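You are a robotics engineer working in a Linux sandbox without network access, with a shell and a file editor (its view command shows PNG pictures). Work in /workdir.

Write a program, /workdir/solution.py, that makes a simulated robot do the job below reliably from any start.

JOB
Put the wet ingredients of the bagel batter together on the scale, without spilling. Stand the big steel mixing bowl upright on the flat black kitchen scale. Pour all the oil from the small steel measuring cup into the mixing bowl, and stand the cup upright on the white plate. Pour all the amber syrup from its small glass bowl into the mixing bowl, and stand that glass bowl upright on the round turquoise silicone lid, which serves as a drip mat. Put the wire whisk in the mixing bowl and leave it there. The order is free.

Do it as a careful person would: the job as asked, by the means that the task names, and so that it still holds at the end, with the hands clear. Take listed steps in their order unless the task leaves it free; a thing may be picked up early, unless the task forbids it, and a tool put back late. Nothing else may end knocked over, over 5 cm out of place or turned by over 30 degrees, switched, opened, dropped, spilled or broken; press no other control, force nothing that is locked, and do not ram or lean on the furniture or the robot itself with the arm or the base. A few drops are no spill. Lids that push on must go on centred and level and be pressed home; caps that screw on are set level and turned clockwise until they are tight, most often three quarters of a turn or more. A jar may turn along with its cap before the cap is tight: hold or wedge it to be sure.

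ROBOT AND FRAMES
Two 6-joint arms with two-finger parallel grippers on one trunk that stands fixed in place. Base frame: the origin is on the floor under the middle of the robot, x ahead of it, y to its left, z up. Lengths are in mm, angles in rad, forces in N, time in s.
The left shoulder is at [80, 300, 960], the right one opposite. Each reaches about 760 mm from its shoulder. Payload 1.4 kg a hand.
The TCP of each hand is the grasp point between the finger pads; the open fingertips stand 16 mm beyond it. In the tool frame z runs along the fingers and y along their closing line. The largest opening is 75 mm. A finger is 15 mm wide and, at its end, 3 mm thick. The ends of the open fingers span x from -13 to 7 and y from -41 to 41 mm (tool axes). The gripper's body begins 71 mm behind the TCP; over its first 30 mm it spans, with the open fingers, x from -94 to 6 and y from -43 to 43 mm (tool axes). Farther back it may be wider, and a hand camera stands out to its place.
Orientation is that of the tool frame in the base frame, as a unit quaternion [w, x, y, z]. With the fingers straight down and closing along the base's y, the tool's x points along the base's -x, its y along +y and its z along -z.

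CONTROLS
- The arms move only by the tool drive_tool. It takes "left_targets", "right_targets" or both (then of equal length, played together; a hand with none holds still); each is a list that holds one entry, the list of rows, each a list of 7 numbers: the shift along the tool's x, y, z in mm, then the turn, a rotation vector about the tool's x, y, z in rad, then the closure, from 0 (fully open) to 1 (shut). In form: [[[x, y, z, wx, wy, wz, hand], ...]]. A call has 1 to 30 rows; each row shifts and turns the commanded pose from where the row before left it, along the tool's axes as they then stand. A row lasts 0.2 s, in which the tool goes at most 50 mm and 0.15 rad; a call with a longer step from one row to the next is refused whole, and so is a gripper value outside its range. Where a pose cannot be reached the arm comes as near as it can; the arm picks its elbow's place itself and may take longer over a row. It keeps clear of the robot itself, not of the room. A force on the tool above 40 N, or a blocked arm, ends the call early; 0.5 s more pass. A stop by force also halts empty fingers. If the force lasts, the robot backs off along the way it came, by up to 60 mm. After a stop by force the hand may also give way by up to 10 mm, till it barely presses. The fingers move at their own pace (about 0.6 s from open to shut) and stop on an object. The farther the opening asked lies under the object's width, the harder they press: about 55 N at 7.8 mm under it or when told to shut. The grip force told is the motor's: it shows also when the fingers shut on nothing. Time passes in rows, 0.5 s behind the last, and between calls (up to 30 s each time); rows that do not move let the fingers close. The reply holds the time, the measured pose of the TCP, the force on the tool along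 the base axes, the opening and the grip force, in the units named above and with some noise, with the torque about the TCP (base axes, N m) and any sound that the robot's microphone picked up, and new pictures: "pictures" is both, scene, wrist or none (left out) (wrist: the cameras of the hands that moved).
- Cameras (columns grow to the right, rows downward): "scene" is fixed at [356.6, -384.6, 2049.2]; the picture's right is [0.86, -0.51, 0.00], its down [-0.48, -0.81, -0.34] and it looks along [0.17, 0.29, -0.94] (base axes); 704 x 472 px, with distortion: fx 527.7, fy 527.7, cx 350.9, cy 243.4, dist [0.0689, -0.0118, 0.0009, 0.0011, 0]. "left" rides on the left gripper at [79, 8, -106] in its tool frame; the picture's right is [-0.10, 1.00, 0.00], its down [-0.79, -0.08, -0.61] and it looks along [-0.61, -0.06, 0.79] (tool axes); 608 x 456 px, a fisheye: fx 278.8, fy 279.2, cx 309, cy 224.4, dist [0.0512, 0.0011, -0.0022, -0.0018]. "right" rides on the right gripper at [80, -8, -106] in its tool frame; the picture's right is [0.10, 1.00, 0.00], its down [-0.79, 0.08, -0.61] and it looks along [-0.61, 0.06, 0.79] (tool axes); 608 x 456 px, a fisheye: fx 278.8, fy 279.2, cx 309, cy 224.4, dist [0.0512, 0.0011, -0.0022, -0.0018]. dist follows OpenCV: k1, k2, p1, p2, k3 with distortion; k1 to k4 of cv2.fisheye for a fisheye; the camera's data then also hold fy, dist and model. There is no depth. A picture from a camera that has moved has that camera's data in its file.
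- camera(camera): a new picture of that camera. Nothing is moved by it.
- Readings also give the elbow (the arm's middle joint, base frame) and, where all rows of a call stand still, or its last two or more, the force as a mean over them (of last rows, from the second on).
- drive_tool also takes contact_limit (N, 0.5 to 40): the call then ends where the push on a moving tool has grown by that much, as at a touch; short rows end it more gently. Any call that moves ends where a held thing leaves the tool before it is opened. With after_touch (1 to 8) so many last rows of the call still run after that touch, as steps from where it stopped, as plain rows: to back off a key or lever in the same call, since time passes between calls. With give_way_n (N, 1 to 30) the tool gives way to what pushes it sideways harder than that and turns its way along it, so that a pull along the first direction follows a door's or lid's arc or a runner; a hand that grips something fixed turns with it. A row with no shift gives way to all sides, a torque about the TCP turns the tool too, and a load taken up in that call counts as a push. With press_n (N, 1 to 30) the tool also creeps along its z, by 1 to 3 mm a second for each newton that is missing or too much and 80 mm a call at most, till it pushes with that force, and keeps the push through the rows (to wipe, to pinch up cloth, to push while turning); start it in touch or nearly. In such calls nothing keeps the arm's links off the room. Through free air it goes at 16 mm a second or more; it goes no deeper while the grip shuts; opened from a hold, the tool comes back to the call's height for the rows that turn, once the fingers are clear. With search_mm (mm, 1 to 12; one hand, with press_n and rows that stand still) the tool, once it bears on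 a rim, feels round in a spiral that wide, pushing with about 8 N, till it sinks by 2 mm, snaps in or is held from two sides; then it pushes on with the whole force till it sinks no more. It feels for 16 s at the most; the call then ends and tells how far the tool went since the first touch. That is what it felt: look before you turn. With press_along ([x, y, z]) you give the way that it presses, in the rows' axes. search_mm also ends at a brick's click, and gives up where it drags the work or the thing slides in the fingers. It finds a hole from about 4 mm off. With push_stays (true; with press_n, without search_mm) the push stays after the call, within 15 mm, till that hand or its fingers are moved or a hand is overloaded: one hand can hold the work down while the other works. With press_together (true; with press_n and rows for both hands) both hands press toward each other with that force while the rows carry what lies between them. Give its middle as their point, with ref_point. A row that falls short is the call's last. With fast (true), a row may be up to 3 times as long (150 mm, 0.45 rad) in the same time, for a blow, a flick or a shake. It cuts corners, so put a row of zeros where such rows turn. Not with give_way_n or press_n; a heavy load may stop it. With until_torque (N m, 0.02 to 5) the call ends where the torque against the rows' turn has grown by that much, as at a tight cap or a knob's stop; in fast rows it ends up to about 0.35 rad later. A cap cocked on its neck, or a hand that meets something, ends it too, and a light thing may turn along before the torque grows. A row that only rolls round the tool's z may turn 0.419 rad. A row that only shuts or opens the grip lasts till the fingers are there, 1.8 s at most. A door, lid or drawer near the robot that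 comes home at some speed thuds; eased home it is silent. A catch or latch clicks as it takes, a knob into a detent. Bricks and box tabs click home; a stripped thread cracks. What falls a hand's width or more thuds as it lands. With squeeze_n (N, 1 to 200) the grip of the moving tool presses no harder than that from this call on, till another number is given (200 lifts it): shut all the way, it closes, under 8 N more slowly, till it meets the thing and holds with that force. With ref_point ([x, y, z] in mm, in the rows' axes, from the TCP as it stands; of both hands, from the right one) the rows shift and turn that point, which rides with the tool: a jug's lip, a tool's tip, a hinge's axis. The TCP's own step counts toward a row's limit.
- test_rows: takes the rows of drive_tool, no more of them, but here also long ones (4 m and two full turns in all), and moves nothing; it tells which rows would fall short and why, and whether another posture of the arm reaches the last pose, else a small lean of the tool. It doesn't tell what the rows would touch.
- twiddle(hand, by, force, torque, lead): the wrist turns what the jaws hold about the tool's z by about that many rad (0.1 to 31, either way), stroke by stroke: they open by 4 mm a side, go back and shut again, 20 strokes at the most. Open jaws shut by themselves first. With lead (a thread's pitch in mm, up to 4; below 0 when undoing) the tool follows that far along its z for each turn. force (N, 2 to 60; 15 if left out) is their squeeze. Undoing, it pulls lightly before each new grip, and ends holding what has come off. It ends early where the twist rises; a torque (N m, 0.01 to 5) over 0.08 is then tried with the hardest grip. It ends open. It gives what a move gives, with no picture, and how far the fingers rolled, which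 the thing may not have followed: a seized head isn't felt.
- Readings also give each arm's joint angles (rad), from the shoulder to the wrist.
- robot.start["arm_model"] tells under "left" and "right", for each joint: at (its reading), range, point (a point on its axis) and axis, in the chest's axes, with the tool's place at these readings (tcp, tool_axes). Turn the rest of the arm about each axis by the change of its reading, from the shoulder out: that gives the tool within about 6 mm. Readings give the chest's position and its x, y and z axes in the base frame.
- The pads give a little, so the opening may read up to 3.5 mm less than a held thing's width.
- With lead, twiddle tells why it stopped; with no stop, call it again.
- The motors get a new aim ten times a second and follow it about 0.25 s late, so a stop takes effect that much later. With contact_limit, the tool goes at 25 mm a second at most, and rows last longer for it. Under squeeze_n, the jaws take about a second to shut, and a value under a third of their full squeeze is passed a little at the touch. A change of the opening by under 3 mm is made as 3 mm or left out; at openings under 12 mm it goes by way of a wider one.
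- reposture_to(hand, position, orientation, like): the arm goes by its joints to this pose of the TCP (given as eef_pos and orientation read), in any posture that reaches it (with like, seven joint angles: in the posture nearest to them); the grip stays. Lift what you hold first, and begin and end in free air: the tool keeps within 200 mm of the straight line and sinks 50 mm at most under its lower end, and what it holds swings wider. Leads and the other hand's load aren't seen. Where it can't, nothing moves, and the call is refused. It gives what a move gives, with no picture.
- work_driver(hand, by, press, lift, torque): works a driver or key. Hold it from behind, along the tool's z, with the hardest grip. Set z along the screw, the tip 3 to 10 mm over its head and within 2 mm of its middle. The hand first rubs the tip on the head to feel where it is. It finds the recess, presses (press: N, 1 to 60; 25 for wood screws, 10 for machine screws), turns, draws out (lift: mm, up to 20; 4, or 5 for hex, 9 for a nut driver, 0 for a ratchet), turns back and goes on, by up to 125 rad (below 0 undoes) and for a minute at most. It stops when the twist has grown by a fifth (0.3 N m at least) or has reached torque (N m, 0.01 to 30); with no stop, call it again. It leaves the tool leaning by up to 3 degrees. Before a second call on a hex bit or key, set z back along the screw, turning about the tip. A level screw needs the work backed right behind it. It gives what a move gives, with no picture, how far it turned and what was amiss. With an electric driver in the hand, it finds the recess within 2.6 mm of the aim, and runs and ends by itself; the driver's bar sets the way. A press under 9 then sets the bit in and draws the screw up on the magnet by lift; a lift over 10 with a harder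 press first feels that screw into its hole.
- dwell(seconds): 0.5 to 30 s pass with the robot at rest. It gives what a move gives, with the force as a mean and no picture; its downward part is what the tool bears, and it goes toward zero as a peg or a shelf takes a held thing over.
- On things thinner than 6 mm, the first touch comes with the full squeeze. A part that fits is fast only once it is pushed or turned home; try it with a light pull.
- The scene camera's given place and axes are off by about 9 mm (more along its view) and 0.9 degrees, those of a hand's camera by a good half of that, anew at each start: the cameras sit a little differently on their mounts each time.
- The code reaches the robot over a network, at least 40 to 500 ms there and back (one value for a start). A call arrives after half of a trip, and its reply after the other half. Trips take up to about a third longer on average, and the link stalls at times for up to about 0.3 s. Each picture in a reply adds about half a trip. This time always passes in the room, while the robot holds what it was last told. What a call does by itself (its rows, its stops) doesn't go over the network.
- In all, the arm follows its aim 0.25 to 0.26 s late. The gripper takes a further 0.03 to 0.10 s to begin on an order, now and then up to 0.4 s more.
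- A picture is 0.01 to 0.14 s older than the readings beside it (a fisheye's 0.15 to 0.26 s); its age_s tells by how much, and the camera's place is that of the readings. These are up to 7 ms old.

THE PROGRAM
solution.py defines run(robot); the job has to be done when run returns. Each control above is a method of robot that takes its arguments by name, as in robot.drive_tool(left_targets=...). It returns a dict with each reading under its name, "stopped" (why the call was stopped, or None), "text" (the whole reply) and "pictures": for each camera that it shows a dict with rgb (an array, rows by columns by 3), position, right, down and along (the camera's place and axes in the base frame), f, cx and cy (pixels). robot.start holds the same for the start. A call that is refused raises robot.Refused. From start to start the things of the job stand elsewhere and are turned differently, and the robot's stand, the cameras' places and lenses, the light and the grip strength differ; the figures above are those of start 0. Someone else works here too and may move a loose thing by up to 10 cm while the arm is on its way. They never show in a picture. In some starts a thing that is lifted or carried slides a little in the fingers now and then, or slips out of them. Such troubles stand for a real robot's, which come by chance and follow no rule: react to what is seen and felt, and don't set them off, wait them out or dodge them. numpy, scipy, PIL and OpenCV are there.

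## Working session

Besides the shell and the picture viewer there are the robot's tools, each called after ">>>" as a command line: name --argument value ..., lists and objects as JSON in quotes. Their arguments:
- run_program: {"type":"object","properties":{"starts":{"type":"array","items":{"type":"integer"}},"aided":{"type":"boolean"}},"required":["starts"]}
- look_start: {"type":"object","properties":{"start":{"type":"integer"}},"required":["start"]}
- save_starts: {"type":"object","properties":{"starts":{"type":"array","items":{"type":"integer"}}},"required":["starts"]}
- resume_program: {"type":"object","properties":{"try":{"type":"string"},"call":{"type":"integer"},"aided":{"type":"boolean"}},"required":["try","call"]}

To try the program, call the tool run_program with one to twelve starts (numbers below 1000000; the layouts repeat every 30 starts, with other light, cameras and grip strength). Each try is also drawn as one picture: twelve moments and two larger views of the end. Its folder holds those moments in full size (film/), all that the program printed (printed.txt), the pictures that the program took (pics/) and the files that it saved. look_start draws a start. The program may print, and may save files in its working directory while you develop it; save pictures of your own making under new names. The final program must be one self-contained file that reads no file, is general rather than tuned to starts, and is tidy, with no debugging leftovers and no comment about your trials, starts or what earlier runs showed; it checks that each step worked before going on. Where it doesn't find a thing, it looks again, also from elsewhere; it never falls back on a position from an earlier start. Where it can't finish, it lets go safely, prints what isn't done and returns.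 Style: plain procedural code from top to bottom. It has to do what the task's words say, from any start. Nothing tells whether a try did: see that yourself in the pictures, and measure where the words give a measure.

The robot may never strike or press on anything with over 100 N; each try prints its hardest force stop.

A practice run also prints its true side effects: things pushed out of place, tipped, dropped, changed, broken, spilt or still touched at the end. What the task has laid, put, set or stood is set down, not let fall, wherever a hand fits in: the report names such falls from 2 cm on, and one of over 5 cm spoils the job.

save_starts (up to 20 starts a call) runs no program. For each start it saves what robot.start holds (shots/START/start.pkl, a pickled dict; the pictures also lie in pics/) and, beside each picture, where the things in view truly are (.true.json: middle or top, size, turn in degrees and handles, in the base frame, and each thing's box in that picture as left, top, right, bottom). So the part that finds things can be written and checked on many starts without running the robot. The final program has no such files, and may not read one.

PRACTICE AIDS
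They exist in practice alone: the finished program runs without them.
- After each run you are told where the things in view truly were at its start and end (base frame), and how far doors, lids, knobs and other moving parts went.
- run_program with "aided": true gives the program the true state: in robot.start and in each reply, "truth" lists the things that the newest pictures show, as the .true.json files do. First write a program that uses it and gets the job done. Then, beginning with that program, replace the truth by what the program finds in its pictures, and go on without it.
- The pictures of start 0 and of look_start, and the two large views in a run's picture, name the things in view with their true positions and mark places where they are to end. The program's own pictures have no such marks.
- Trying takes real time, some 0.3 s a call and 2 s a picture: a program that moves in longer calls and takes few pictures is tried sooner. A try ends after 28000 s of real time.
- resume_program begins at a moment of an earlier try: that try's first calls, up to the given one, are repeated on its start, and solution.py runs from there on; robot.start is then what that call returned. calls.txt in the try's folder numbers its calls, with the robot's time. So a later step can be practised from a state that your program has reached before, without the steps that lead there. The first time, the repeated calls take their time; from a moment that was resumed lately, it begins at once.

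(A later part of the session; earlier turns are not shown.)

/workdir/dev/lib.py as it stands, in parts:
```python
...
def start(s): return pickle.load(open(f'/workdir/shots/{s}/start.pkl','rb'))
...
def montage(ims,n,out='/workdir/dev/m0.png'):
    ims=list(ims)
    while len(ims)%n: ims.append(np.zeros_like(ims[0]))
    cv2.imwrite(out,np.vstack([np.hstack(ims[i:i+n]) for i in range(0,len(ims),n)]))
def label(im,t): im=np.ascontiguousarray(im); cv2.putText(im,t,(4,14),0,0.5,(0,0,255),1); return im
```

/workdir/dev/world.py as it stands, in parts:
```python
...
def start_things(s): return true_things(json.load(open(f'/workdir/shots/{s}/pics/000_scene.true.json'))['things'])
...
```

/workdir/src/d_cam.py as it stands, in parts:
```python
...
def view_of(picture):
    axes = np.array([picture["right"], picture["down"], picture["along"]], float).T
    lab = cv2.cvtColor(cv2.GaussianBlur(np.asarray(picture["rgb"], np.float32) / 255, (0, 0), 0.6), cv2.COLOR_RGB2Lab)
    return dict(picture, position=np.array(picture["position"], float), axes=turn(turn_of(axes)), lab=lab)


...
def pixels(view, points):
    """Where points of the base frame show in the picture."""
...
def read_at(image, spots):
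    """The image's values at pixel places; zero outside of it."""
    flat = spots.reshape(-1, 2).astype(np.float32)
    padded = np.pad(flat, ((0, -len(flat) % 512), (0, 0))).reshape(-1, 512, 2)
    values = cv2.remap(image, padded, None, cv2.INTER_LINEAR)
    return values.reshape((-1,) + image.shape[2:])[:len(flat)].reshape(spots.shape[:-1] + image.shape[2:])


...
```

```bash
cd /workdir && cat src/c_move.py src/d_cam.py
```

```text
# ---------------------------------------------------------------- motion
# bot holds the robot, its last readings, the arms and the things. An arm's "aim" is its command.

FULL_OPENING = 75.0
PARKED = np.array([-0.75, -0.45, 1.45, 1.1, np.pi / 2, 0])
LEVERS = np.array([550, 550, 400, 240, 180, 120.0])


def joints(bot, arm):
    return np.delete(bot["readings"][arm["name"] + "_joint angles"], 2)


def hand_pose(bot, arm):
    return tool_pose(arm, joints(bot, arm))


def grip_width(bot, arm):
    return bot["readings"][arm["name"] + "_grip_width"]


def drive(bot, arm, path, **options):
    """Command these joint angles, one set a row."""
    path = np.clip(path, JOINT_LOW + JOINT_SPARE, JOINT_HIGH - JOINT_SPARE)
    for first in range(0, len(path), 30):
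        part = np.vstack([arm["aim"], path[first:first + 30]])
        positions, axes = arm_chain(arm, part)[5:]
        back = inverse(axes[:-1])
        closure = np.full(len(back), 1 - arm["opening"] / FULL_OPENING)
        rows = np.c_[apply(back, np.diff(positions, axis=0)), turn_of(back @ axes[1:]), closure]
        bot["readings"] = bot["robot"].drive_tool(**{arm["name"] + "_targets": [rows.tolist()]}, **options)
        arm["aim"] = part[-1]
        position, reached = arm_chain(arm, joints(bot, arm))[5:]
        astray = norm(position - positions[-1]) > 70 or norm(turn_of(reached.T @ axes[-1])) > 20 * DEG
        if bot["readings"]["stopped"] or astray:
            arm["aim"] = joints(bot, arm)
            raise Setback(f"the {arm['name']} arm did not get through ({bot['readings']['stopped']})")


def follow(bot, arm, stops, speed=1.0):
    """Run through these joint angles, starting and ending softly; speed 1 peaks at 200 mm/s."""
    stops = np.vstack([arm["aim"], stops])
    fine = np.vstack([stops[:1]] + [np.linspace(a, b, 20)[1:] for a, b in zip(stops, stops[1:])])
    positions, axes = arm_chain(arm, fine)[5:]
    steps = np.maximum(norm(np.diff(positions, axis=0)) / 40, norm(turn_of(inverse(axes[:-1]) @ axes[1:])) / 0.12)
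    length = np.r_[0, np.cumsum(steps + 1e-6)] / speed
    count = int(length[-1] + min(length[-1], 3)) + 1
    pace = np.minimum(np.minimum(np.arange(1, count + 1), np.arange(count, 0, -1)), 4)
    marks = np.r_[np.cumsum(pace) / pace.sum(), 1] * length[-1]
    drive(bot, arm, np.stack([np.interp(marks, length, joint) for joint in fine.T], -1))


def set_opening(bot, arm, opening, rows=4, **options):
    arm["opening"] = opening
    drive(bot, arm, np.tile(arm["aim"], (rows, 1)), **options)


def settle(bot, arm, goal, within=2.0, tries=9):
    """Move the command on, past the joints' friction, until the soft arm reads the goal."""
    wanted, before = tool_pose(arm, goal), None
    for _ in range(tries):
        now = joints(bot, arm)
        position, axes = tool_pose(arm, now)
        if norm(position - wanted[0]) < within and norm(turn_of(axes.T @ wanted[1])) < 1.5 * DEG:
            return
        step = goal - now
        if before is not None:
            stuck = (np.abs(now - before) < 0.3 * np.abs(step)) & (np.abs(step) * LEVERS > 1)
            step += stuck * np.sign(step) * 2 / LEVERS
        before = now
        follow(bot, arm, goal + np.clip(arm["aim"] + step - goal, -0.1, 0.1), 0.4)


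def lower(bot, arm, height, push=12):
    """Turn the shoulder until the TCP is down at this height, or bears on something."""
    sinking, stalled = False, 0
    for _ in range(24):
        before = hand_pose(bot, arm)[0][2]
        if before < height + 1 or stalled > (push if sinking else push + 30):
            return
        step = min(max(before - height - 8, 4), 25, before - height + 1)
        follow(bot, arm, raised(arm, arm["aim"], -step), 0.3)
        sunk = before - hand_pose(bot, arm)[0][2]
        sinking = sinking or sunk > 0.6 * step
        stalled = 0 if sunk > 0.6 * step else stalled + step - sunk


def via_points(arm, q):
    """Joint angles above, beside and behind a posture, with the hand as level as it is there."""
    position, axes = tool_pose(arm, q)
    up, back, aside = grid([25, 55, 100, 160, 230], [0, 50, 120, 220], [-0.15, 0, 0.15])
    inward = unit((arm["base"] - position) * FLAT)
    points, slack = solve_arm(arm, position + np.outer(up, UP) + np.outer(back, inward), axes)
    points[:, 0] += aside
    return np.vstack([points[slack > 2], raised(arm, q, np.array([30, 60, 120, 200])), np.r_[q[0], PARKED[1:]]])


def find_route(bot, arm, start, goal, margin=28):
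    """Stops on a short way to the goal that keeps the margin, or as much room as its two ends have."""
    front, things, ends = front_balls(arm), bot["things"], np.array([start, goal])
    end_places, end_axes = tool_pose(arm, ends)
    end_room = room_around(arm, ends, things, front)

    def legs(a, b):
        q = np.linspace(*np.broadcast_arrays(a, b), 14, axis=-2)
        positions, axes = tool_pose(arm, q)
        room = room_around(arm, q, things, front)
        wanted = np.minimum(margin, (end_room + 0.25 * norm(positions[..., None, :] - end_places)).min(-1))
        lack = short_of(room, wanted - 2) + 10 * short_of(room, np.minimum(wanted - 4, 6))
        if arm["holds"] in ("cup", "glass"):
            lack += 10 * short_of(max(tilt_of(end_axes @ arm["hold"][1]).max() + DEG, 14 * DEG), tilt_of(axes @ arm["hold"][1])) / DEG
        return norm((b - a) * LEVERS) + 40 * lack.max(-1), lack.max(-1)

    if legs(start, goal)[1] == 0:
        return [goal]
    leaving, arriving = (np.vstack([q, via_points(arm, q)]) for q in ends)
    (out_cost, out_lack), (in_cost, in_lack) = legs(start, leaving), legs(arriving, goal)
    least = out_cost[:, None] + in_cost + norm((leaving[:, None] - arriving) * LEVERS)
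    order = np.argsort(least, axis=None)
    best = (np.inf,)
    for batch in np.array_split(order[:900], 12):
        i, j = np.unravel_index(batch, least.shape)
        if least[i[0], j[0]] > best[0]:
            break
        cost, lack = legs(leaving[i], arriving[j])
        cost, lack = cost + out_cost[i] + in_cost[j], np.maximum.reduce([lack, out_lack[i], in_lack[j]])
        k = cost.argmin()
        best = min(best, (cost[k], lack[k], i[k], j[k]))
    if best[1] > 45:
        raise Setback(f"no free way for the {arm['name']} arm")
    return [leaving[best[2]], arriving[best[3]], goal]


def travel(bot, arm, goal):
    follow(bot, arm, find_route(bot, arm, joints(bot, arm), goal), 0.5 if arm["holds"] else 1.0)


def park(bot, arm):
    """Take the arm up and aside, and set its command anew."""
    travel(bot, arm, PARKED)
    position, axes = arm_chain(arm, PARKED)[5:]
    x, y, z, w = Rotation.from_matrix(axes).as_quat()
    bot["readings"] = bot["robot"].reposture_to(hand=arm["name"], position=position.tolist(), orientation=[w, x, y, z],
                                                like=np.insert(PARKED, 2, 0).tolist())


# ---------------------------------------------------------------- pictures and outlines
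# A view is a picture's dict with "axes" (right, down and along as columns) and "lab" added.

RIM = {"bowl": (124.0, 124.0, 5.0, 1.5), "cup": (37.2, 50.6, 1.8, 1.4), "glass": (40.0, 48.0, 2.0, 2.0),
       "lid": (53.0, 16.0, 4.0, 4.0), "plate": (97.0, 18.0, 2.5, 2.0)}  # radius, height, half width, half depth
FLANK = {"bowl": np.array([[76, 19], [100, 45], [114, 75], [120.5, 110]]),
         "cup": np.array([[35.0, 4], [36.2, 46]]),
         "glass": np.array([[23, 2], [31, 10], [36, 19], [39, 29], [40.5, 43]])}
ARC = 6


def view_of(picture):
    axes = np.array([picture["right"], picture["down"], picture["along"]], float).T
    lab = cv2.cvtColor(cv2.GaussianBlur(np.asarray(picture["rgb"], np.float32) / 255, (0, 0), 0.6), cv2.COLOR_RGB2Lab)
    return dict(picture, position=np.array(picture["position"], float), axes=turn(turn_of(axes)), lab=lab)


def scene_view(bot):
    view = view_of(bot["robot"].camera(camera="scene")["pictures"]["scene"])
    view["position"] += bot["scene shift"]
    return view


def hand_view(bot, arm):
    """A new picture of a hand's camera at rest, placed where that camera truly is."""
    set_opening(bot, arm, arm["opening"], 1, pictures="wrist")
    view = view_of(bot["readings"]["pictures"][arm["name"]])
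    at, axes = hold_of(arm_chain(arm, joints(bot, arm))[5:], (view["position"], view["axes"]))
    view["position"], view["axes"] = thing_pose((at + arm["mount"], axes), hand_pose(bot, arm))
    return view


def pixels(view, points):
    """Where points of the base frame show in the picture."""
    x, y, z = np.moveaxis((points - view["position"]) @ view["axes"], -1, 0)
    k = view["dist"]
    if view["model"] == "fisheye":
        radial = np.hypot(x, y) + 1e-9
        angle = np.arctan2(radial, z)
        scale = angle * np.polyval([*k[3::-1], 1], angle**2) / radial
        u, v = x * scale, y * scale
    else:
        x, y = x / z, y / z
        square = x * x + y * y
        scale = np.polyval([k[4], k[1], k[0], 1], np.minimum(square, 2)) + 2 * (k[2] * y + k[3] * x)
        u, v = x * scale + k[3] * square, y * scale + k[2] * square
    return np.stack([view["cx"] + view["f"] * u, view["cy"] + view["fy"] * v], -1)


def read_at(image, spots):
    """The image's values at pixel places; zero outside of it."""
    flat = spots.reshape(-1, 2).astype(np.float32)
    padded = np.pad(flat, ((0, -len(flat) % 512), (0, 0))).reshape(-1, 512, 2)
    values = cv2.remap(image, padded, None, cv2.INTER_LINEAR)
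    return values.reshape((-1,) + image.shape[2:])[:len(flat)].reshape(spots.shape[:-1] + image.shape[2:])


def straight_arcs(corners, pieces):
    """Arcs along the line between two corners (... x 2 x 3)."""
    share = np.linspace(0, 1, pieces * ARC).reshape(pieces, ARC, 1)
    return corners[..., None, :1, :] * (1 - share) + corners[..., None, 1:, :] * share


def outline(name, eye):
    """Arcs of a thing's outline in its own frame, for each eye (eyes x arcs x points x 3)."""
    if name == "scale":
        sides = np.array([[[-98, 84, 16], [98, 84, 16]], [[109, -73, 16], [109, 73, 16.0]]])
        return straight_arcs(np.vstack([sides, sides * [-1, -1, 1]]), 3).reshape(1, -1, ARC, 3)
    if name == "whisk":
        aside = 9.5 * unit(np.cross([1.0, 0, 0], eye))[:, None]
        ends = np.array([[-141, 0, 0], [-18, 0, 0.0]])
        return np.concatenate([straight_arcs(ends + side * aside, 5) for side in (1, -1)]
                              + [straight_arcs(ends[:1] - [3, 0, 0] + [[0.7], [-0.7]] * aside, 1)], 1)
    radius, height, width, depth = RIM[name]
    facing = heading_of(eye)[:, None, None]
    outward = level(facing + np.linspace(0, 2 * np.pi, 12 * ARC, endpoint=False).reshape(12, ARC))
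    rim = radius * outward + height * UP
    sight = rim - eye[:, None, None]
    aside = unit(np.cross(np.cross(UP, outward), sight))
    aside *= np.maximum(norm(aside * [width, width, depth]), norm(sight) / 480)[..., None]
    arcs = [rim - aside] + ([rim + aside] if name in FLANK else [])
    if name in FLANK and (eye[:, 2] < 600).all():
        z = np.linspace(FLANK[name][0, 1], FLANK[name][-1, 1], 2 * ARC)
        r = np.interp(z, FLANK[name][:, 1], FLANK[name][:, 0])
        graze = np.arccos(np.clip((r - np.gradient(r, z) * (z - eye[:, 2:])) / norm(eye[:, :2])[:, None], -1, 1))
        for side in (1, 1, -1, -1):
            arcs.append((r[:, None] * level(facing[:, 0] + side * graze) + z[:, None] * UP).reshape(-1, 2, ARC, 3))
    return np.concatenate(arcs, 1)


def slopes_of(view, blur):
    smooth = cv2.GaussianBlur(view["lab"], (0, 0), blur) * np.float32([1, 1.5, 1.5]) * np.float32(blur + 1)
    return [cv2.Sobel(smooth, cv2.CV_32F, *order, scale=1 / 8) for order in ((1, 0), (0, 1))]


def edge_strength(view, slopes, arcs):
    """How clearly and evenly the picture changes across each arc, from 0 to 1."""
    spots = pixels(view, arcs)
    tangent = unit(np.gradient(spots, axis=-2)).astype(np.float32)
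    across, down = (read_at(slope, spots) for slope in slopes)
    over = across * tangent[..., 1:] - down * tangent[..., :1]
    along = across * tangent[..., :1] + down * tangent[..., 1:]
    signal = norm(over.mean(-2))
    noise = np.sqrt((over.var(-2) + (along**2).mean(-2)).sum(-1))
    shown = ((spots > 2) & (spots < np.array(view["lab"].shape[1::-1]) - 3)).all((-1, -2))
    return np.where(shown, signal / (signal + noise + 3), 0.2)


def fit_pose(view, name, guess, spread):
    """The pose that fits a thing's outline best near a guess, and how well it does (0 to 1).

    The spread tells how far it may be shifted along, and turned about, the guess's axes.
    """
    spread, top = np.array(spread, float) * [1, 1, 1, DEG, DEG, DEG], HEIGHT[name] * UP

    def pose(x):
        axes = guess[1] @ turn(x[..., 3:] * spread[3:])
        return guess[0] + (top + x[..., :3] * spread[:3]) @ guess[1].T - axes @ top, axes

    def cost(x):
        at, axes = pose(x)
        arcs = outline(name, apply(inverse(axes), view["position"] - at)) @ inverse(axes)[:, None] + at[:, None, None]
        return 0.006 * (x**2).sum(-1) - edge_strength(view, slopes, arcs).mean(-1)

    free, x = (spread > 0) * 1.0, np.zeros(6)
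    coarse = (2.5, 1000) if view["model"] == "fisheye" else (1.0, 300)
    for (blur, count), share in ((coarse, 1.0), ((0.7, 200), 0.2)):
        slopes = slopes_of(view, blur)
        x, least = search(cost, x, share * free, 5, count)
    return pose(x), 0.006 * (x**2).sum() - least


def calibrate_mount(bot, arm):
    """Find from the open fingers in its picture how far a hand's camera sits off its given place."""
    back = np.linspace(1, 44, 3 * ARC).reshape(3, ARC)
    outer = np.stack([4 + 0.1 * back, np.interp(back, [0, 12, 44], [3.95, 5.1, 11.2]), 16 - back], -1)
    inner = np.stack([0.5 - 0.75 * back, 0 * back - 0.7, 16 - back], -1)
    best = 0
    for posture in (PARKED, PARKED - [0, 0, 0, 0.5, 0, 0], PARKED + [0.7, 0, 0, 0, 0, 0]):
        follow(bot, arm, posture)
        view, (position, axes) = hand_view(bot, arm), hand_pose(bot, arm)
        finger = np.vstack([outer, inner]) + [0, grip_width(bot, arm) / 2, 0]
        edges, slopes = np.vstack([finger, finger * [1, -1, 1]]), slopes_of(view, 1.0)
        shift, cost = search(lambda x: -edge_strength(view, slopes, position + (edges + x[:, None, None]) @ axes.T).mean(-1),
                             np.zeros(3), np.full(3, 6), 8, 500)
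        if -cost > best:
            best, arm["mount"] = -cost, arm["mount"] - shift
        if best > 0.65:
            break
    follow(bot, arm, PARKED)
```

```bash
cd /workdir && cat src/e_scene.py dev/lib.py dev/world.py dev/mk.sh dev/t11.py
```

```text
# ---------------------------------------------------------------- finding things from above

CELL = 3.0
MAP = np.stack(np.meshgrid(np.arange(300, 930, CELL), np.arange(-850, 850, CELL), [0.0], indexing="ij"), -1)[:, :, 0]
PATTERN = {  # cue, its height, the band that shows it, the band around it that does not
    "bowl": ("dark", 122, (92, 116), (122, 140)), "scale": ("dark", 16, (-90, -5), (5, 18)),
    "plate": ("white", 16, (0, 92), (106, 118)), "lid": ("teal", 18, (0, 50), (62, 72)),
    "glass": ("amber", 17, (0, 27), (38, 50)), "cup": ("olive", 18, (0, 24), (45, 56)),
}


def ramp(value, low, high):
    return np.clip((value - low) / (high - low), 0, 1)


def cues_of(bot, view):
    """Images of how well each pixel matches a kind of surface, judged against the counter."""
    middle = pixels(view, MAP[40:180:2, 160:400:2] + COUNTER * UP)
    base = np.median(read_at(view["lab"], middle), axis=(0, 1))
    light = view["lab"][..., 0] / base[0]
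    a, b = (view["lab"][..., i] - base[i] * light for i in (1, 2))
    rough = np.sqrt(cv2.GaussianBlur((light - cv2.GaussianBlur(light, (0, 0), 1.5))**2, (0, 0), 1.5))
    smooth = ramp(rough / np.median(read_at(rough, middle)), 0.7, 0.35)
    shown = np.ones_like(light)
    for arm in bot["arms"]:
        q = joints(bot, arm)
        for middles, radii in (link_balls(arm, q), placed(hand_balls(arm), *tool_pose(arm, q))):
            sizes = (radii + 14) * view["f"] / norm(middles - view["position"])
            for spot, size in zip(pixels(view, middles), sizes):
                cv2.circle(shown, (int(spot[0]), int(spot[1])), int(size), 0, -1)
    cues = {"dark": ramp(light, 0.85, 0.6), "white": smooth * ramp(light, 1.0, 1.12), "teal": ramp(-a - 0.3 * b, 4, 11),
            "amber": ramp(b, 32, 48), "olive": ramp(b - 1.5 * a, 5, 13) * ramp(b, 48, 38), "light": light, "shown": 1}
    return {name: (cue * shown).astype(np.float32) for name, cue in cues.items()}


def free_cells(view, things, height, spare):
    """Cells of the map at this height which the things do not hide."""
    free = np.ones(MAP.shape[:2], bool)
    for name, (at, axes) in things.items():
        top = COUNTER + HEIGHT[name] if name == "whisk" else at[2] + HEIGHT[name]
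        share = (view["position"][2] - top) / (view["position"][2] - COUNTER - height)
        local = (view["position"] * (1 - share) + MAP * share - at) * FLAT @ axes + UP * (HEIGHT[name] - 1)
        free &= (distance_to(name, local) > spare) & (norm(local[..., :2]) > (RADIUS[name] if name in PROFILE else 0))
    return free


def best_cell(scores, near):
    """Middle, index and score of the best cell of a stack of maps, on the counter or near a place."""
    allowed = (MAP[..., 0] > COUNTER_EDGE - 10) & (MAP[..., 0] < BACK_ROW - 10)
    if near is not None:
        allowed &= norm((MAP - near) * FLAT) < 170
    scores = np.where(allowed, scores, -1)
    index, row, column = np.unravel_index(scores.argmax(), scores.shape)
    return MAP[row, column], index, scores.max()


def kernel(inside, outside):
    return (inside / inside.sum() - outside / outside.sum()).astype(np.float32)


def kernel_cells(yaw):
    steps = np.arange(-66, 67) * CELL
    return np.stack(np.meshgrid(steps, steps, indexing="ij"), -1) @ about(2, yaw)[:2, :2]


def find_by_surface(view, cues, name, others, near):
    cue, height, *bands = PATTERN[name]
    image = read_at(cues[cue], pixels(view, MAP + (COUNTER + height) * UP)) * free_cells(view, others, height, 0)
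    yaws = np.arange(-30, 31, 6) * DEG if name == "scale" else np.zeros(1)
    scores = []
    for yaw in yaws:
        out = box_distance(np.abs(kernel_cells(yaw)) - SCALE_HALF) if name == "scale" else norm(kernel_cells(yaw))
        scores.append(cv2.filter2D(image, -1, kernel(*[(out >= low) & (out < high) for low, high in bands])))
    at, index, score = best_cell(np.array(scores), near)
    return (at + COUNTER * UP, about(2, yaws[index])), score


def find_whisk(view, cues, others, near):
    """The whisk shows as a streak that ends; of its two halves the handle has the clearer edges."""
    spots = pixels(view, MAP + (COUNTER + 14) * UP)
    light = read_at(cues["light"], spots)
    free = free_cells(view, others, 14, 9) & (cv2.erode(read_at(cues["shown"], spots), np.ones((5, 5))) > 0.99)
    slope = cv2.Sobel(light, -1, 0, 1) + 1j * cv2.Sobel(light, -1, 1, 0)
    cosine, sine, energy = (cv2.GaussianBlur(p, (0, 0), 1.3) for p in ((slope**2).real, (slope**2).imag, np.abs(slope)**2))
    streak = (cosine + 1j * sine) * free / (energy + 0.5 * np.median(energy[40:180]))
    yaws, scores = np.arange(0, 180, 4) * DEG, []
    for yaw in yaws:
        along, across = np.moveaxis(np.abs(kernel_cells(yaw)), -1, 0)
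        weights = kernel((along < 135) & (across < 13), (along > 155) & (along < 198) & (across < 13))
        scores.append(cv2.filter2D(-(streak * np.exp(-2j * yaw)).real.astype(np.float32), -1, weights))
    at, index, score = best_cell(np.array(scores), near)
    guesses = [(at + (COUNTER + WHISK_HEIGHT) * UP, about(2, yaws[index] + flip) @ about(1, -WHISK_SLOPE)) for flip in (0, np.pi)]
    return *max((fit_pose(view, "whisk", guess, (14, 5, 0, 0, 0, 2.5)) for guess in guesses), key=lambda fit: fit[1]), score


def with_handle(view, cup):
    """The cup's pose, turned to where its handle shows."""
    yaws = np.arange(0, 360, 2) * DEG
    edge = np.array([[50, 8, 50], [118, 9, 50.0]])
    arcs = straight_arcs(np.array([edge, edge * [1, -1, 1]]), 2).reshape(-1, ARC, 3)
    strength = edge_strength(view, slopes_of(view, 0.7), cup[0] + arcs @ inverse(about(2, yaws))[:, None])
    return cup[0], about(2, yaws[strength.mean(-1).argmax()])
import glob,sys,os,time
for f in sorted(glob.glob('/workdir/src/*.py')): exec(compile(open(f).read(),f,'exec'))
exec(open('/workdir/dev/world.py').read())
np.set_printoptions(precision=1,suppress=True,linewidth=170)
def logs(run): return pickle.load(open(glob.glob(f'/workdir/runs/{run:03d}_*/log.pkl')[0],'rb'))
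def start(s): return pickle.load(open(f'/workdir/shots/{s}/start.pkl','rb'))
def canvas(view,k=1): return cv2.resize(np.ascontiguousarray(view['rgb'][...,::-1]),None,fx=k,fy=k,interpolation=cv2.INTER_CUBIC)
def dots(im,view,P,col,k=1):
    for u,v in pixels(view,P).reshape(-1,2):
        if abs(u)<3000 and abs(v)<3000: cv2.circle(im,(int(round((u+.5)*k-.5)),int(round((v+.5)*k-.5))),0 if k==1 else 1,col,-1)
def ring(at,r,z,n=90): return at+UP*z+r*level(np.linspace(0,2*np.pi,n,endpoint=False))
def montage(ims,n,out='/workdir/dev/m0.png'):
    ims=list(ims)
    while len(ims)%n: ims.append(np.zeros_like(ims[0]))
    cv2.imwrite(out,np.vstack([np.hstack(ims[i:i+n]) for i in range(0,len(ims),n)]))
def label(im,t): im=np.ascontiguousarray(im); cv2.putText(im,t,(4,14),0,0.5,(0,0,255),1); return im
import json,pickle
NAMES={'steel mixing bowl':'bowl','measuring cup':'cup','glass syrup bowl':'glass','silicone cup lid':'lid','side plate':'plate','kitchen scale pan':'scale','whisk':'whisk'}
def true_things(T):
    out={}
    for t in T:
        n=NAMES.get(t['name'])
        if not n: continue
        if n=='scale': out[n]=(np.array([t['top'][0]-18,t['top'][1],910.]),np.eye(3)); continue
        c=np.array(t['centre'],float); yaw=t['yaw']*DEG; A=about(2,yaw if n in('cup','whisk') else 0.)
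        if n=='whisk': c[2]=929.3; A=A@about(1,-WHISK_SLOPE)
        else: c[2]-=HEIGHT[n]/2
        if n=='cup': c-=43.5*level(yaw)
        out[n]=(c,A)
    return out
def start_things(s): return true_things(json.load(open(f'/workdir/shots/{s}/pics/000_scene.true.json'))['things'])
def mk_arm(name): 
    s=1 if name=='right' else -1
    return {'name':name,'side':s,'base':np.array([60,-300.*s,960]),'skew':np.eye(3),'sag':0.,'mount':np.zeros(3),'opening':75.,'holds':None}
#!/bin/bash
cd /workdir; cat src/a_kin.py src/b_geo.py src/c_move.py dev/world.py "$@" > solution.py
exec(open('/workdir/dev/lib.py').read())
for s in range(40):
    if s%30==3: continue
    r=start(s); T=start_things(s); v=view_of(r['pictures']['scene']); bot={'readings':r,'arms':[mk_arm('left'),mk_arm('right')]}; t=time.time()
    cues=cues_of(bot,v); F={}; S={}
    for n in PATTERN:
        g,sc=find_by_surface(v,cues,n,F,None)
        F[n],e=fit_pose(v,n,g,(6,6,0,0,0,3*(n=='scale'))); S[n]=(sc,e)
    F['cup']=with_handle(v,F['cup'])
    F['whisk'],e,sc=find_whisk(v,cues,F,None); S['whisk']=(sc,e)
    d={n:(F[n][0]-T[n][0])[:2] for n in F}; m=np.median(list(d.values()),0)
    print(f'{s:2d}',m.round(),' '.join(f"{n[:2]} {norm(d[n]-m):2.0f} {S[n][0]:.2f} {S[n][1]:.2f}|" for n in F),[round(heading_of((T[n][1].T@F[n][1])[:,0])/DEG) for n in('scale','cup','whisk')],round(time.time()-t,1))
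```

```bash
cd /workdir && python3 dev/t11.py; cat dev/t5.py dev/e4.py; cat old/b_geo.py | tail -60
```

```text
 0 [-23.   3.] bo  0 0.91 0.62| sc  1 0.75 0.57| pl  6 0.81 0.67| li  5 1.00 0.62| gl  4 0.97 0.71| cu  2 1.00 0.45| wh 506 0.90 0.57| [-1, -2, 6] 2.2
 1 [  1. -15.] bo  1 0.74 0.66| sc  1 0.77 0.67| pl  2 0.94 0.78| li  1 1.00 0.63| gl  1 0.91 0.68| cu  4 1.00 0.50| wh 479 0.65 0.50| [0, 0, 61] 2.1
 2 [7. 6.] bo  1 0.88 0.63| sc  0 0.76 0.65| pl  1 0.93 0.74| li  3 1.00 0.63| gl  2 1.00 0.73| cu  2 1.00 0.51| wh 614 0.75 0.54| [0, 0, 1] 2.1
 4 [ -3. -12.] bo 10 0.73 0.55| sc  1 0.80 0.61| pl  8 0.82 0.73| li  6 0.99 0.63| gl  5 1.00 0.71| cu  5 1.00 0.50| wh 579 0.69 0.52| [0, 0, -178] 2.4
 5 [ 14. -17.] bo  3 0.76 0.68| sc  1 0.87 0.67| pl  2 0.80 0.73| li  2 1.00 0.64| gl  1 1.00 0.70| cu  2 1.00 0.51| wh 56 0.67 0.54| [0, 0, -11] 2.4
 6 [ 5. -3.] bo  1 0.79 0.56| sc  3 0.85 0.66| pl  8 0.98 0.77| li  2 1.00 0.64| gl  0 1.00 0.72| cu  4 1.00 0.52| wh 88 0.68 0.55| [0, 2, -177] 2.4
 7 [1. 9.] bo  1 0.85 0.61| sc  2 0.81 0.67| pl  5 0.94 0.77| li  3 1.00 0.63| gl  4 0.99 0.72| cu  3 1.00 0.51| wh 30 0.78 0.62| [-1, 2, 1] 2.0
 8 [  8. -25.] bo 10 0.70 0.66| sc  4 0.76 0.54| pl  9 0.87 0.73| li  7 1.00 0.67| gl  1 0.99 0.69| cu  9 1.00 0.53| wh  5 0.73 0.60| [-2, 0, 2] 1.9
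 9 [-13.  18.] bo  4 0.77 0.61| sc  1 0.76 0.55| pl  1 0.95 0.73| li  3 0.99 0.62| gl  4 0.96 0.68| cu  4 1.00 0.50| wh 435 0.69 0.46| [0, -2, 179] 2.1
10 [-0.  8.] bo  3 0.85 0.61| sc  0 0.76 0.64| pl  2 0.91 0.77| li  2 0.99 0.61| gl  3 1.00 0.71| cu  3 1.00 0.51| wh 608 0.72 0.50| [-1, 2, 2] 2.4
11 [-2.  2.] bo  6 0.77 0.62| sc  0 0.80 0.64| pl  8 0.96 0.78| li  5 1.00 0.62| gl  2 0.99 0.71| cu  4 1.00 0.50| wh 81 0.67 0.48| [1, 0, -176] 2.4
12 [-10.   3.] bo  1 0.76 0.63| sc  2 0.73 0.59| pl  0 0.97 0.75| li  3 1.00 0.62| gl  4 0.91 0.72| cu  5 1.00 0.48| wh  4 0.70 0.54| [0, 0, 2] 2.4
13 [24. 25.] bo 10 0.69 0.56| sc  2 0.83 0.61| pl 10 0.85 0.50| li  3 0.99 0.59| gl  0 0.93 0.64| cu  7 1.00 0.46| wh 206 0.86 0.50| [0, 0, 178] 2.3
14 [-4. -8.] bo  7 0.77 0.56| sc  1 0.70 0.64| pl  9 0.88 0.66| li  7 1.00 0.62| gl  7 0.98 0.73| cu  5 1.00 0.54| wh 108 0.70 0.43| [-1, 0, -177] 2.4
15 [-9. -4.] bo  3 0.74 0.65| sc  2 0.81 0.63| pl  4 0.92 0.74| li  2 1.00 0.63| gl  2 0.96 0.70| cu  4 1.00 0.50| wh  3 0.70 0.58| [0, 0, 3] 2.4
16 [-9. 12.] bo  3 0.91 0.68| sc  0 0.86 0.63| pl  3 0.90 0.78| li  7 1.00 0.62| gl  2 0.97 0.71| cu  6 1.00 0.53| wh  5 0.68 0.57| [0, 2, 1] 2.2
17 [ 6. 13.] bo 12 0.79 0.65| sc  4 0.84 0.68| pl  7 0.72 0.59| li  4 1.00 0.65| gl  2 0.88 0.67| cu  5 1.00 0.49| wh 14 0.61 0.58| [-1, -2, -2] 2.2
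18 [10.  1.] bo  2 0.88 0.63| sc  0 0.84 0.66| pl  3 0.84 0.74| li  2 1.00 0.61| gl  2 0.99 0.69| cu  3 1.00 0.48| wh 574 0.76 0.53| [-1, 0, -178] 2.2
19 [-1.  5.] bo  3 0.96 0.65| sc  2 0.79 0.60| pl  6 0.83 0.71| li  3 1.00 0.60| gl  1 0.99 0.73| cu  4 1.00 0.47| wh 580 0.77 0.55| [1, 0, 4] 1.9
20 [ 7. 11.] bo  4 0.77 0.67| sc  1 0.81 0.66| pl  2 0.94 0.77| li  3 1.00 0.64| gl  4 0.84 0.64| cu  2 1.00 0.48| wh 486 0.66 0.51| [-1, -2, 91] 2.1
21 [ 22. -25.] bo  3 0.67 0.51| sc  1 0.79 0.55| pl  7 0.96 0.72| li  8 1.00 0.64| gl  4 0.98 0.69| cu  5 1.00 0.49| wh 45 0.67 0.50| [0, 2, -179] 2.1
22 [-11.  -0.] bo  2 0.74 0.65| sc  0 0.83 0.67| pl  4 0.95 0.77| li  5 1.00 0.65| gl  5 0.93 0.68| cu  3 1.00 0.51| wh 11 0.67 0.55| [-1, 0, 0] 2.1
23 [21.  6.] bo  4 0.78 0.66| sc  0 0.87 0.67| pl  6 0.90 0.73| li  8 1.00 0.61| gl  1 0.94 0.72| cu  5 1.00 0.51| wh 479 0.62 0.49| [0, 0, 61] 2.3
24 [-10.   1.] bo  1 0.87 0.62| sc  1 0.79 0.63| pl  6 0.87 0.77| li  6 1.00 0.59| gl  4 0.98 0.71| cu  6 1.00 0.46| wh 651 0.76 0.39| [-1, 0, -3] 2.4
25 [-1. 10.] bo  1 0.84 0.62| sc  3 0.79 0.66| pl  7 0.93 0.72| li  4 1.00 0.62| gl  3 0.97 0.71| cu  6 1.00 0.51| wh 98 0.73 0.46| [-1, 2, -178] 2.5
26 [-9. -8.] bo  3 0.89 0.67| sc  0 0.80 0.66| pl  3 0.86 0.78| li  4 1.00 0.63| gl  2 0.99 0.71| cu  3 0.99 0.52| wh 567 0.75 0.53| [-1, 0, -178] 2.3
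27 [9. 3.] bo  3 0.76 0.67| sc  0 0.83 0.64| pl  4 0.83 0.73| li  2 1.00 0.61| gl  1 0.90 0.70| cu  1 1.00 0.47| wh 15 0.69 0.53| [0, 0, -2] 2.3
28 [ 3. 30.] bo  1 0.79 0.67| sc  3 0.83 0.65| pl  5 0.95 0.60| li  3 1.00 0.62| gl  6 0.92 0.67| cu  7 1.00 0.50| wh 153 0.68 0.54| [-1, 0, 2] 2.4
29 [ -3. -17.] bo  5 0.77 0.65| sc  1 0.80 0.60| pl  4 0.89 0.73| li  1 1.00 0.63| gl  1 0.97 0.69| cu  4 1.00 0.52| wh 112 0.70 0.48| [0, 0, -4] 2.3
30 [ 4. -9.] bo  3 0.76 0.68| sc  1 0.79 0.68| pl  0 0.77 0.67| li  2 1.00 0.63| gl  3 0.86 0.64| cu  2 1.00 0.49| wh 17 0.62 0.53| [0, 0, 1] 2.5
31 [-15.   0.] bo  4 0.83 0.59| sc  1 0.74 0.63| pl  8 0.91 0.77| li  5 1.00 0.61| gl  2 0.99 0.68| cu  6 1.00 0.45| wh 1109 0.77 0.70| [0, -2, 0] 2.2
32 [-14.   7.] bo  4 0.85 0.64| sc  2 0.74 0.67| pl 10 0.79 0.78| li  2 1.00 0.62| gl  1 0.99 0.71| cu  3 1.00 0.47| wh 578 0.72 0.53| [0, 0, -177] 2.2
34 [ 3. 18.] bo  6 0.81 0.70| sc  2 0.87 0.65| pl 12 0.81 0.73| li  7 1.00 0.62| gl  3 0.98 0.70| cu  8 1.00 0.51| wh 565 0.67 0.53| [1, 2, -177] 1.8
35 [15. -6.] bo  6 0.87 0.67| sc  2 0.84 0.67| pl 11 0.88 0.75| li  7 1.00 0.63| gl  4 0.99 0.71| cu  9 1.00 0.54| wh 603 0.71 0.52| [1, 4, 174] 2.1
36 [ 3. 15.] bo  4 0.80 0.69| sc  2 0.74 0.56| pl  3 0.95 0.79| li  5 1.00 0.65| gl  1 0.94 0.70| cu  1 1.00 0.49| wh 493 0.64 0.42| [0, -2, 88] 2.1
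37 [ 8. 13.] bo  6 0.79 0.65| sc  2 0.87 0.66| pl 11 0.61 0.67| li 11 0.99 0.57| gl  5 0.82 0.66| cu  8 1.00 0.48| wh 533 0.91 0.63| [0, 0, 175] 2.1
38 [ 9. -1.] bo  1 0.94 0.63| sc  3 0.59 0.54| pl  3 0.85 0.74| li  1 1.00 0.60| gl  0 0.96 0.71| cu  5 1.00 0.46| wh 585 0.87 0.56| [-2, 2, 3] 2.2
39 [-1. 13.] bo  3 0.86 0.67| sc  2 0.86 0.67| pl  8 0.89 0.70| li  5 1.00 0.63| gl  4 0.99 0.71| cu  7 1.00 0.53| wh 27 0.66 0.50| [-1, 0, 2] 2.5
def finger_points(opening):
    back = np.array([0, 6, 12, 19, 26, 34, 44, 56.0])
    low, high, thick = 6 + 0.1 * back, -4 - 0.7 * back, 3 + 0.4 * back
    one = np.vstack([np.c_[x, opening / 2 + y, 16 - back] for x, y in ((low, 0 * back), (low, thick), (high, 0 * back), ((low + high) / 2, 0 * back), (low, thick / 2))])
    return np.vstack([one, one * [1, -1, 1]])
SHELL={'glass':np.array([[0,2],[20,2],[32,15],[37.5,30],[39.8,48.]]),'cup':np.array([[0,1],[35,1],[36,46],[38,50.]])}
def shell_dist(name,at,pts):
    l=pts-at; P=SHELL[name]; start,step=P[:-1],np.diff(P,axis=0)
    o=np.stack([norm(l[...,:2]),l[...,2]],-1)[...,None,:]-start
    sh=np.clip((o*step).sum(-1)/(step**2).sum(-1),0,1)
    return norm(o-sh[...,None]*step).min(-1)-2.2
def lean_pose(name,at,x,side,depth):
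    az,dip,lean,twist,off=x.T
    p,R=pinch_pose(name,at,az,side+0*az,dip,depth)
    pivot=at+UP*(HEIGHT[name]-depth/3)-WALL[name][0]*level(az)
    W=about(2,twist)@turn(np.cross(level(az),UP)*lean[:,None])
    R=W@R
    return pivot+apply(W,p-pivot)+R[...,1]*off[:,None],R
def plan_glass(T,hand,side,depth=12,opening=36,verbose=True):
    at=T['glass']['at']; fp=finger_points(opening)
    def parts(x):
        p,R=lean_pose('glass',at,x,side,depth)
        s,r=assess(hand,p,R,T,opening,['glass'])
        f=np.minimum.reduce([shell_dist('glass',at,(p+UP*h)[:,None]+fp@inverse(R)).min(-1) for h in (0,7,14)])
        return s,r,f
    def cost(x):
        s,r,f=parts(x)
        return 6*short_of(s,1.5)+0.3*short_of(s,8)+4*short_of(r,6)+0.4*short_of(r,18)+4*short_of(f,5)+0.5*short_of(f,9)+(x[:,2]/DEG/8)**2+(x[:,3]/DEG/8)**2+((x[:,1]/DEG-32)/6)**2+(x[:,4]/5)**2
    h0=heading_of(at-arm_base(hand))
    x,c=search(cost,[h0+side*np.pi/2,32*DEG,0.1,0,0],[0.4,0.1,0.25,0.2,5],rounds=8,count=400)
    s,r,f=parts(x[None]); q=solve_arm(hand,*lean_pose('glass',at,x[None],side,depth))[0][0]
    return c,f'cost {c:5.1f} az {(x[0]-h0)/DEG:5.0f} dip {x[1]/DEG:3.0f} lean {x[2]/DEG:3.0f} twist {x[3]/DEG:3.0f} off {x[4]:3.0f} slack {s[0]:4.1f} room {r[0]:4.1f} fing {f[0]:4.1f}'
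if __name__=='__main__':
  for s in range(30):
    if s==3: continue
    T=start_things(s); d=norm((T['glass']['at']-[80,-300,0])[:2]); print(s,'y0',T['scale']['at'][1],'glass',T['glass']['at'][:2],'d',round(d))
    for tag,b in (('start',T['bowl']['at']),('scale',T['scale']['at']+[18,0,18]),('none',np.array([0,0,0.]))):
        U=dict(T,bowl={'at':b,'yaw':0.})
        if d>690 or tag!='none': print('     ',tag,plan_glass(U,'right',1)[1])
def holding_pose(held, at, axes):
    """Tool poses that bring a held thing's frame to these poses."""
    tool = axes @ held["axes"].T
    return at - apply(tool, held["at"]), tool

def held_balls(name, held):
    balls = shell_balls(name)
    return np.c_[balls[:, :3] @ held["axes"].T + held["at"], balls[:, 3]]

def search(cost, mean, spread, rounds=5, count=300):
    """The parameters of least cost, by sampling ever closer around the best ones."""
    rng = np.random.default_rng(0)
    best = np.array([mean], float)
    for _ in range(rounds):
        tried = np.vstack([best, best.mean(0) + spread * rng.standard_normal((count, len(mean)))])
        costs = cost(tried)
        best = tried[np.argsort(costs)[:count // 15]]
        spread = 0.3 * np.asarray(spread) + 0.8 * best.std(0)
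    return best[0], costs.min()

def short_of(value, wanted):
    return np.maximum(wanted - value, 0)

def tilted_pose(name, held, tilt, plan):
    spin, heading = plan[..., 0], plan[..., 1]
    axes = about(2, heading) @ about(1, tilt) @ about(2, -spin)
    return holding_pose(held, plan[..., 2:] - apply(axes, RADIUS[name] * level(spin) + UP * HEIGHT[name]), axes)

def plan_pour(bot, hand, name, held):
    bowl = bot["things"]["bowl"]["at"]
    away = heading_of(held["axes"].T @ held["at"])
    facing = heading_of(bowl - arm_base(hand)) + away - heading_of(held["axes"][2])
    load = held_balls(name, held)
    plans = {}
    for tilt, neighbour in ((38, None), (58, 38), (78, 58), (98, 78), (118, 98), (20, 38), (0, 20)):
        before = plans.get(neighbour, np.r_[away, facing, bowl + 180 * UP])
        def cost(plan):
            slack, room = assess(hand, *tilted_pose(name, held, tilt * DEG, plan), bot["things"], 7, (), load)
            off = norm(plan[:, 2:4] + 12 * level(plan[:, 1])[:, :2] - bowl[:2])
            change = (((plan - before) / [0.1, 0.1, 12, 12, 12])**2).sum(-1)
            return (3 * short_of(slack, 8) + 2 * short_of(room, 28) + 40 * short_of(1.0, np.abs(plan[:, 0] - away))
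                    + (tilt > 30) * ((off / 12)**2 + 0.15 * (plan[:, 4] - bowl[2])) + (1 if neighbour else 0.1) * change)
        plans[tilt] = search(cost, before, [0.3, 0.3, 30, 30, 20])[0]
    tilts = sorted(plans)
    if VERB:
      for t in tilts:
        s, r = assess(hand, *[x[None] for x in tilted_pose(name, held, t * DEG, plans[t])], bot["things"], 7, (), load)
        print('  ', name, t, (plans[t][:2] - [away, 0]) / DEG, plans[t][2:] - bowl, norm(plans[t][2:4] - bowl[:2]).round(), s, r, solve_arm(hand, *tilted_pose(name, held, t * DEG, plans[t]))[0] / DEG)
    return np.array(tilts), np.array([solve_arm(hand, *tilted_pose(name, held, t * DEG, plans[t]))[0] for t in tilts])
VERB=True
def held_of(pose, thing):
    return {"at": pose[1].T @ (thing["at"] - pose[0]), "axes": pose[1].T @ about(2, thing["yaw"])}

def pour(bot, hand, name, held, tilts):
    T, Q = plan_pour(bot, hand, name, held)
    path = lambda a, b: tool_pose(hand, np.stack([np.interp(np.linspace(a, b, 24), T, Q[:, j]) for j in range(6)], -1))
    travel(bot, hand, tool_pose(hand, Q[0]), 0.5, load=held_balls(name, held), upright=held["axes"][:, 2])
    t0 = 0
    for t in tilts:
        follow(bot, hand, path(t0, t), 0.5); t0 = t
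        bot['readings'] = bot['robot'].dwell(seconds=2); rep(bot, hand, f'tilt {t}'); shot(bot, hand, f'{name} {t}', name); shot(bot, 'scene', f'{name} {t}')
    follow(bot, hand, path(t0, 0), 0.8); shot(bot, hand, f'{name} back', name)
        share = np.clip((offset * step).sum(-1) / (step**2).sum(-1), 0, 1)
        return norm(offset - share[..., None] * step).min(-1)
    distance = box_distance(np.concatenate([radial - RADIUS[name], above], -1))
    if name == "cup":
        return np.minimum(distance, box_distance(np.abs(local - [82, 0, 50]) - [45, 10, 3]))
    return distance


def gap(middles, radii, things, skip=()):
    """Least room between the balls and the counter, the row of jars at its back and the things."""
    room = np.full(middles.shape[:-1], 500.0)
    if "counter" not in skip:
        room = box_distance(np.stack([COUNTER_EDGE - middles[..., 0], middles[..., 2] - COUNTER], -1))
        jars = np.stack([BACK_ROW + 25 - middles[..., 0], middles[..., 2] - COUNTER - 130], -1)
        room = np.minimum(room, box_distance(jars))
    for name, thing in things.items():
        if name not in skip:
            room = np.minimum(room, distance_to(name, thing, middles))
    return (room - radii).min(-1)


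def assess(hand, position, axes, things, opening, touching=(), load=None):
    """Slack to the joint limits and room around the arm for tool poses.

    The fingers, and the load (balls in the tool frame), may touch what `touching` names.
    """
    q, slack = solve_arm(hand, position, axes)
    room = np.full(slack.shape, -99.0)
    near = slack > -3
    if near.any():
        position, axes = position[near], axes[near]
        links, link_radii = arm_balls(hand, q[near])
        body, body_radii = placed(hand_balls(hand), position, axes)
        front = finger_balls(opening) if load is None else np.vstack([finger_balls(opening), load])
        own = (norm(links[:, :-1] - body[:, -1:]) - link_radii[:-1] - body_radii[-1]).min(-1)
        room[near] = np.minimum.reduce([gap(links, link_radii, things), gap(body, body_radii, things),
                                        gap(*placed(front, position, axes), things, touching), own - 10])
    return slack, room


def pinch_pose(name, at, azimuth, side, dip, depth):
    """Tool poses that pinch a vessel's wall.

    The azimuth points from the pinch to the vessel's middle. The fingers run along the wall,
    one way or the other by `side`, dip by `dip` and end `depth` under the rim.
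    """
    radius, flare = WALL[name]
    inward, dip = level(azimuth), np.asarray(dip, float)[..., None]
    down = inward * np.sin(flare) - UP * np.cos(flare)
    along = np.asarray(side)[..., None] * np.cross(inward, UP)
    z = np.cos(dip) * along + np.sin(dip) * down
    x = np.cos(dip) * down - np.sin(dip) * along
    tip = at + UP * HEIGHT[name] - radius * inward + depth * (down + 0.45 * along / np.tan(dip))
    return tip - 16 * z, np.stack([x, np.cross(z, x), z], -1)


def grid(*values):
    """All combinations of the values, as one array for each."""
    return np.array(list(itertools.product(*values)), float).T
```

View /workdir/start0/pics/000_scene.png

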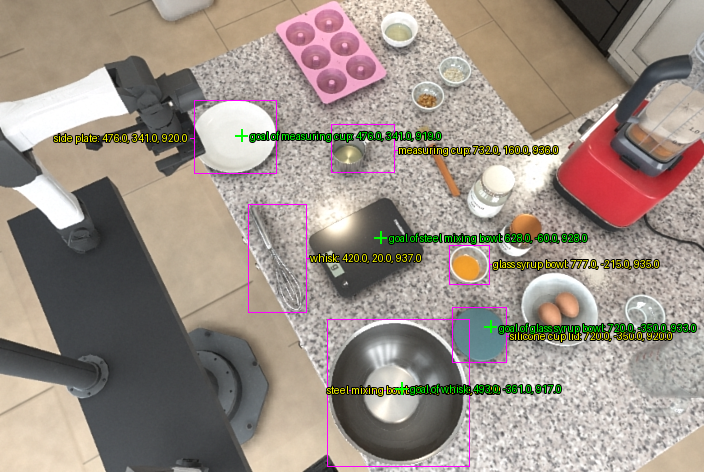

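```bash
cd /workdir && cat > dev/t12.py <<'EOF'
exec(open('/workdir/dev/lib.py').read())
ims=[]
for s in [0,1,2,5,6,9,11,13,14,20,21,24,25,28,29,31,37,38]:
    r=start(s); T=start_things(s); v=view_of(r['pictures']['scene'])
    at,A=T['whisk']
    a,b=np.meshgrid(np.arange(-210,210,0.8),np.arange(-75,75,0.8))
    P=at+a[...,None]*A[:,0]+b[...,None]*A[:,1]
    im=read_at(np.ascontiguousarray(v['rgb'][...,::-1]),pixels(v,P))
    ims.append(label(im,str(s)))
montage(ims,3)
EOF
python3 dev/t12.py
```

```text
(no output)
```

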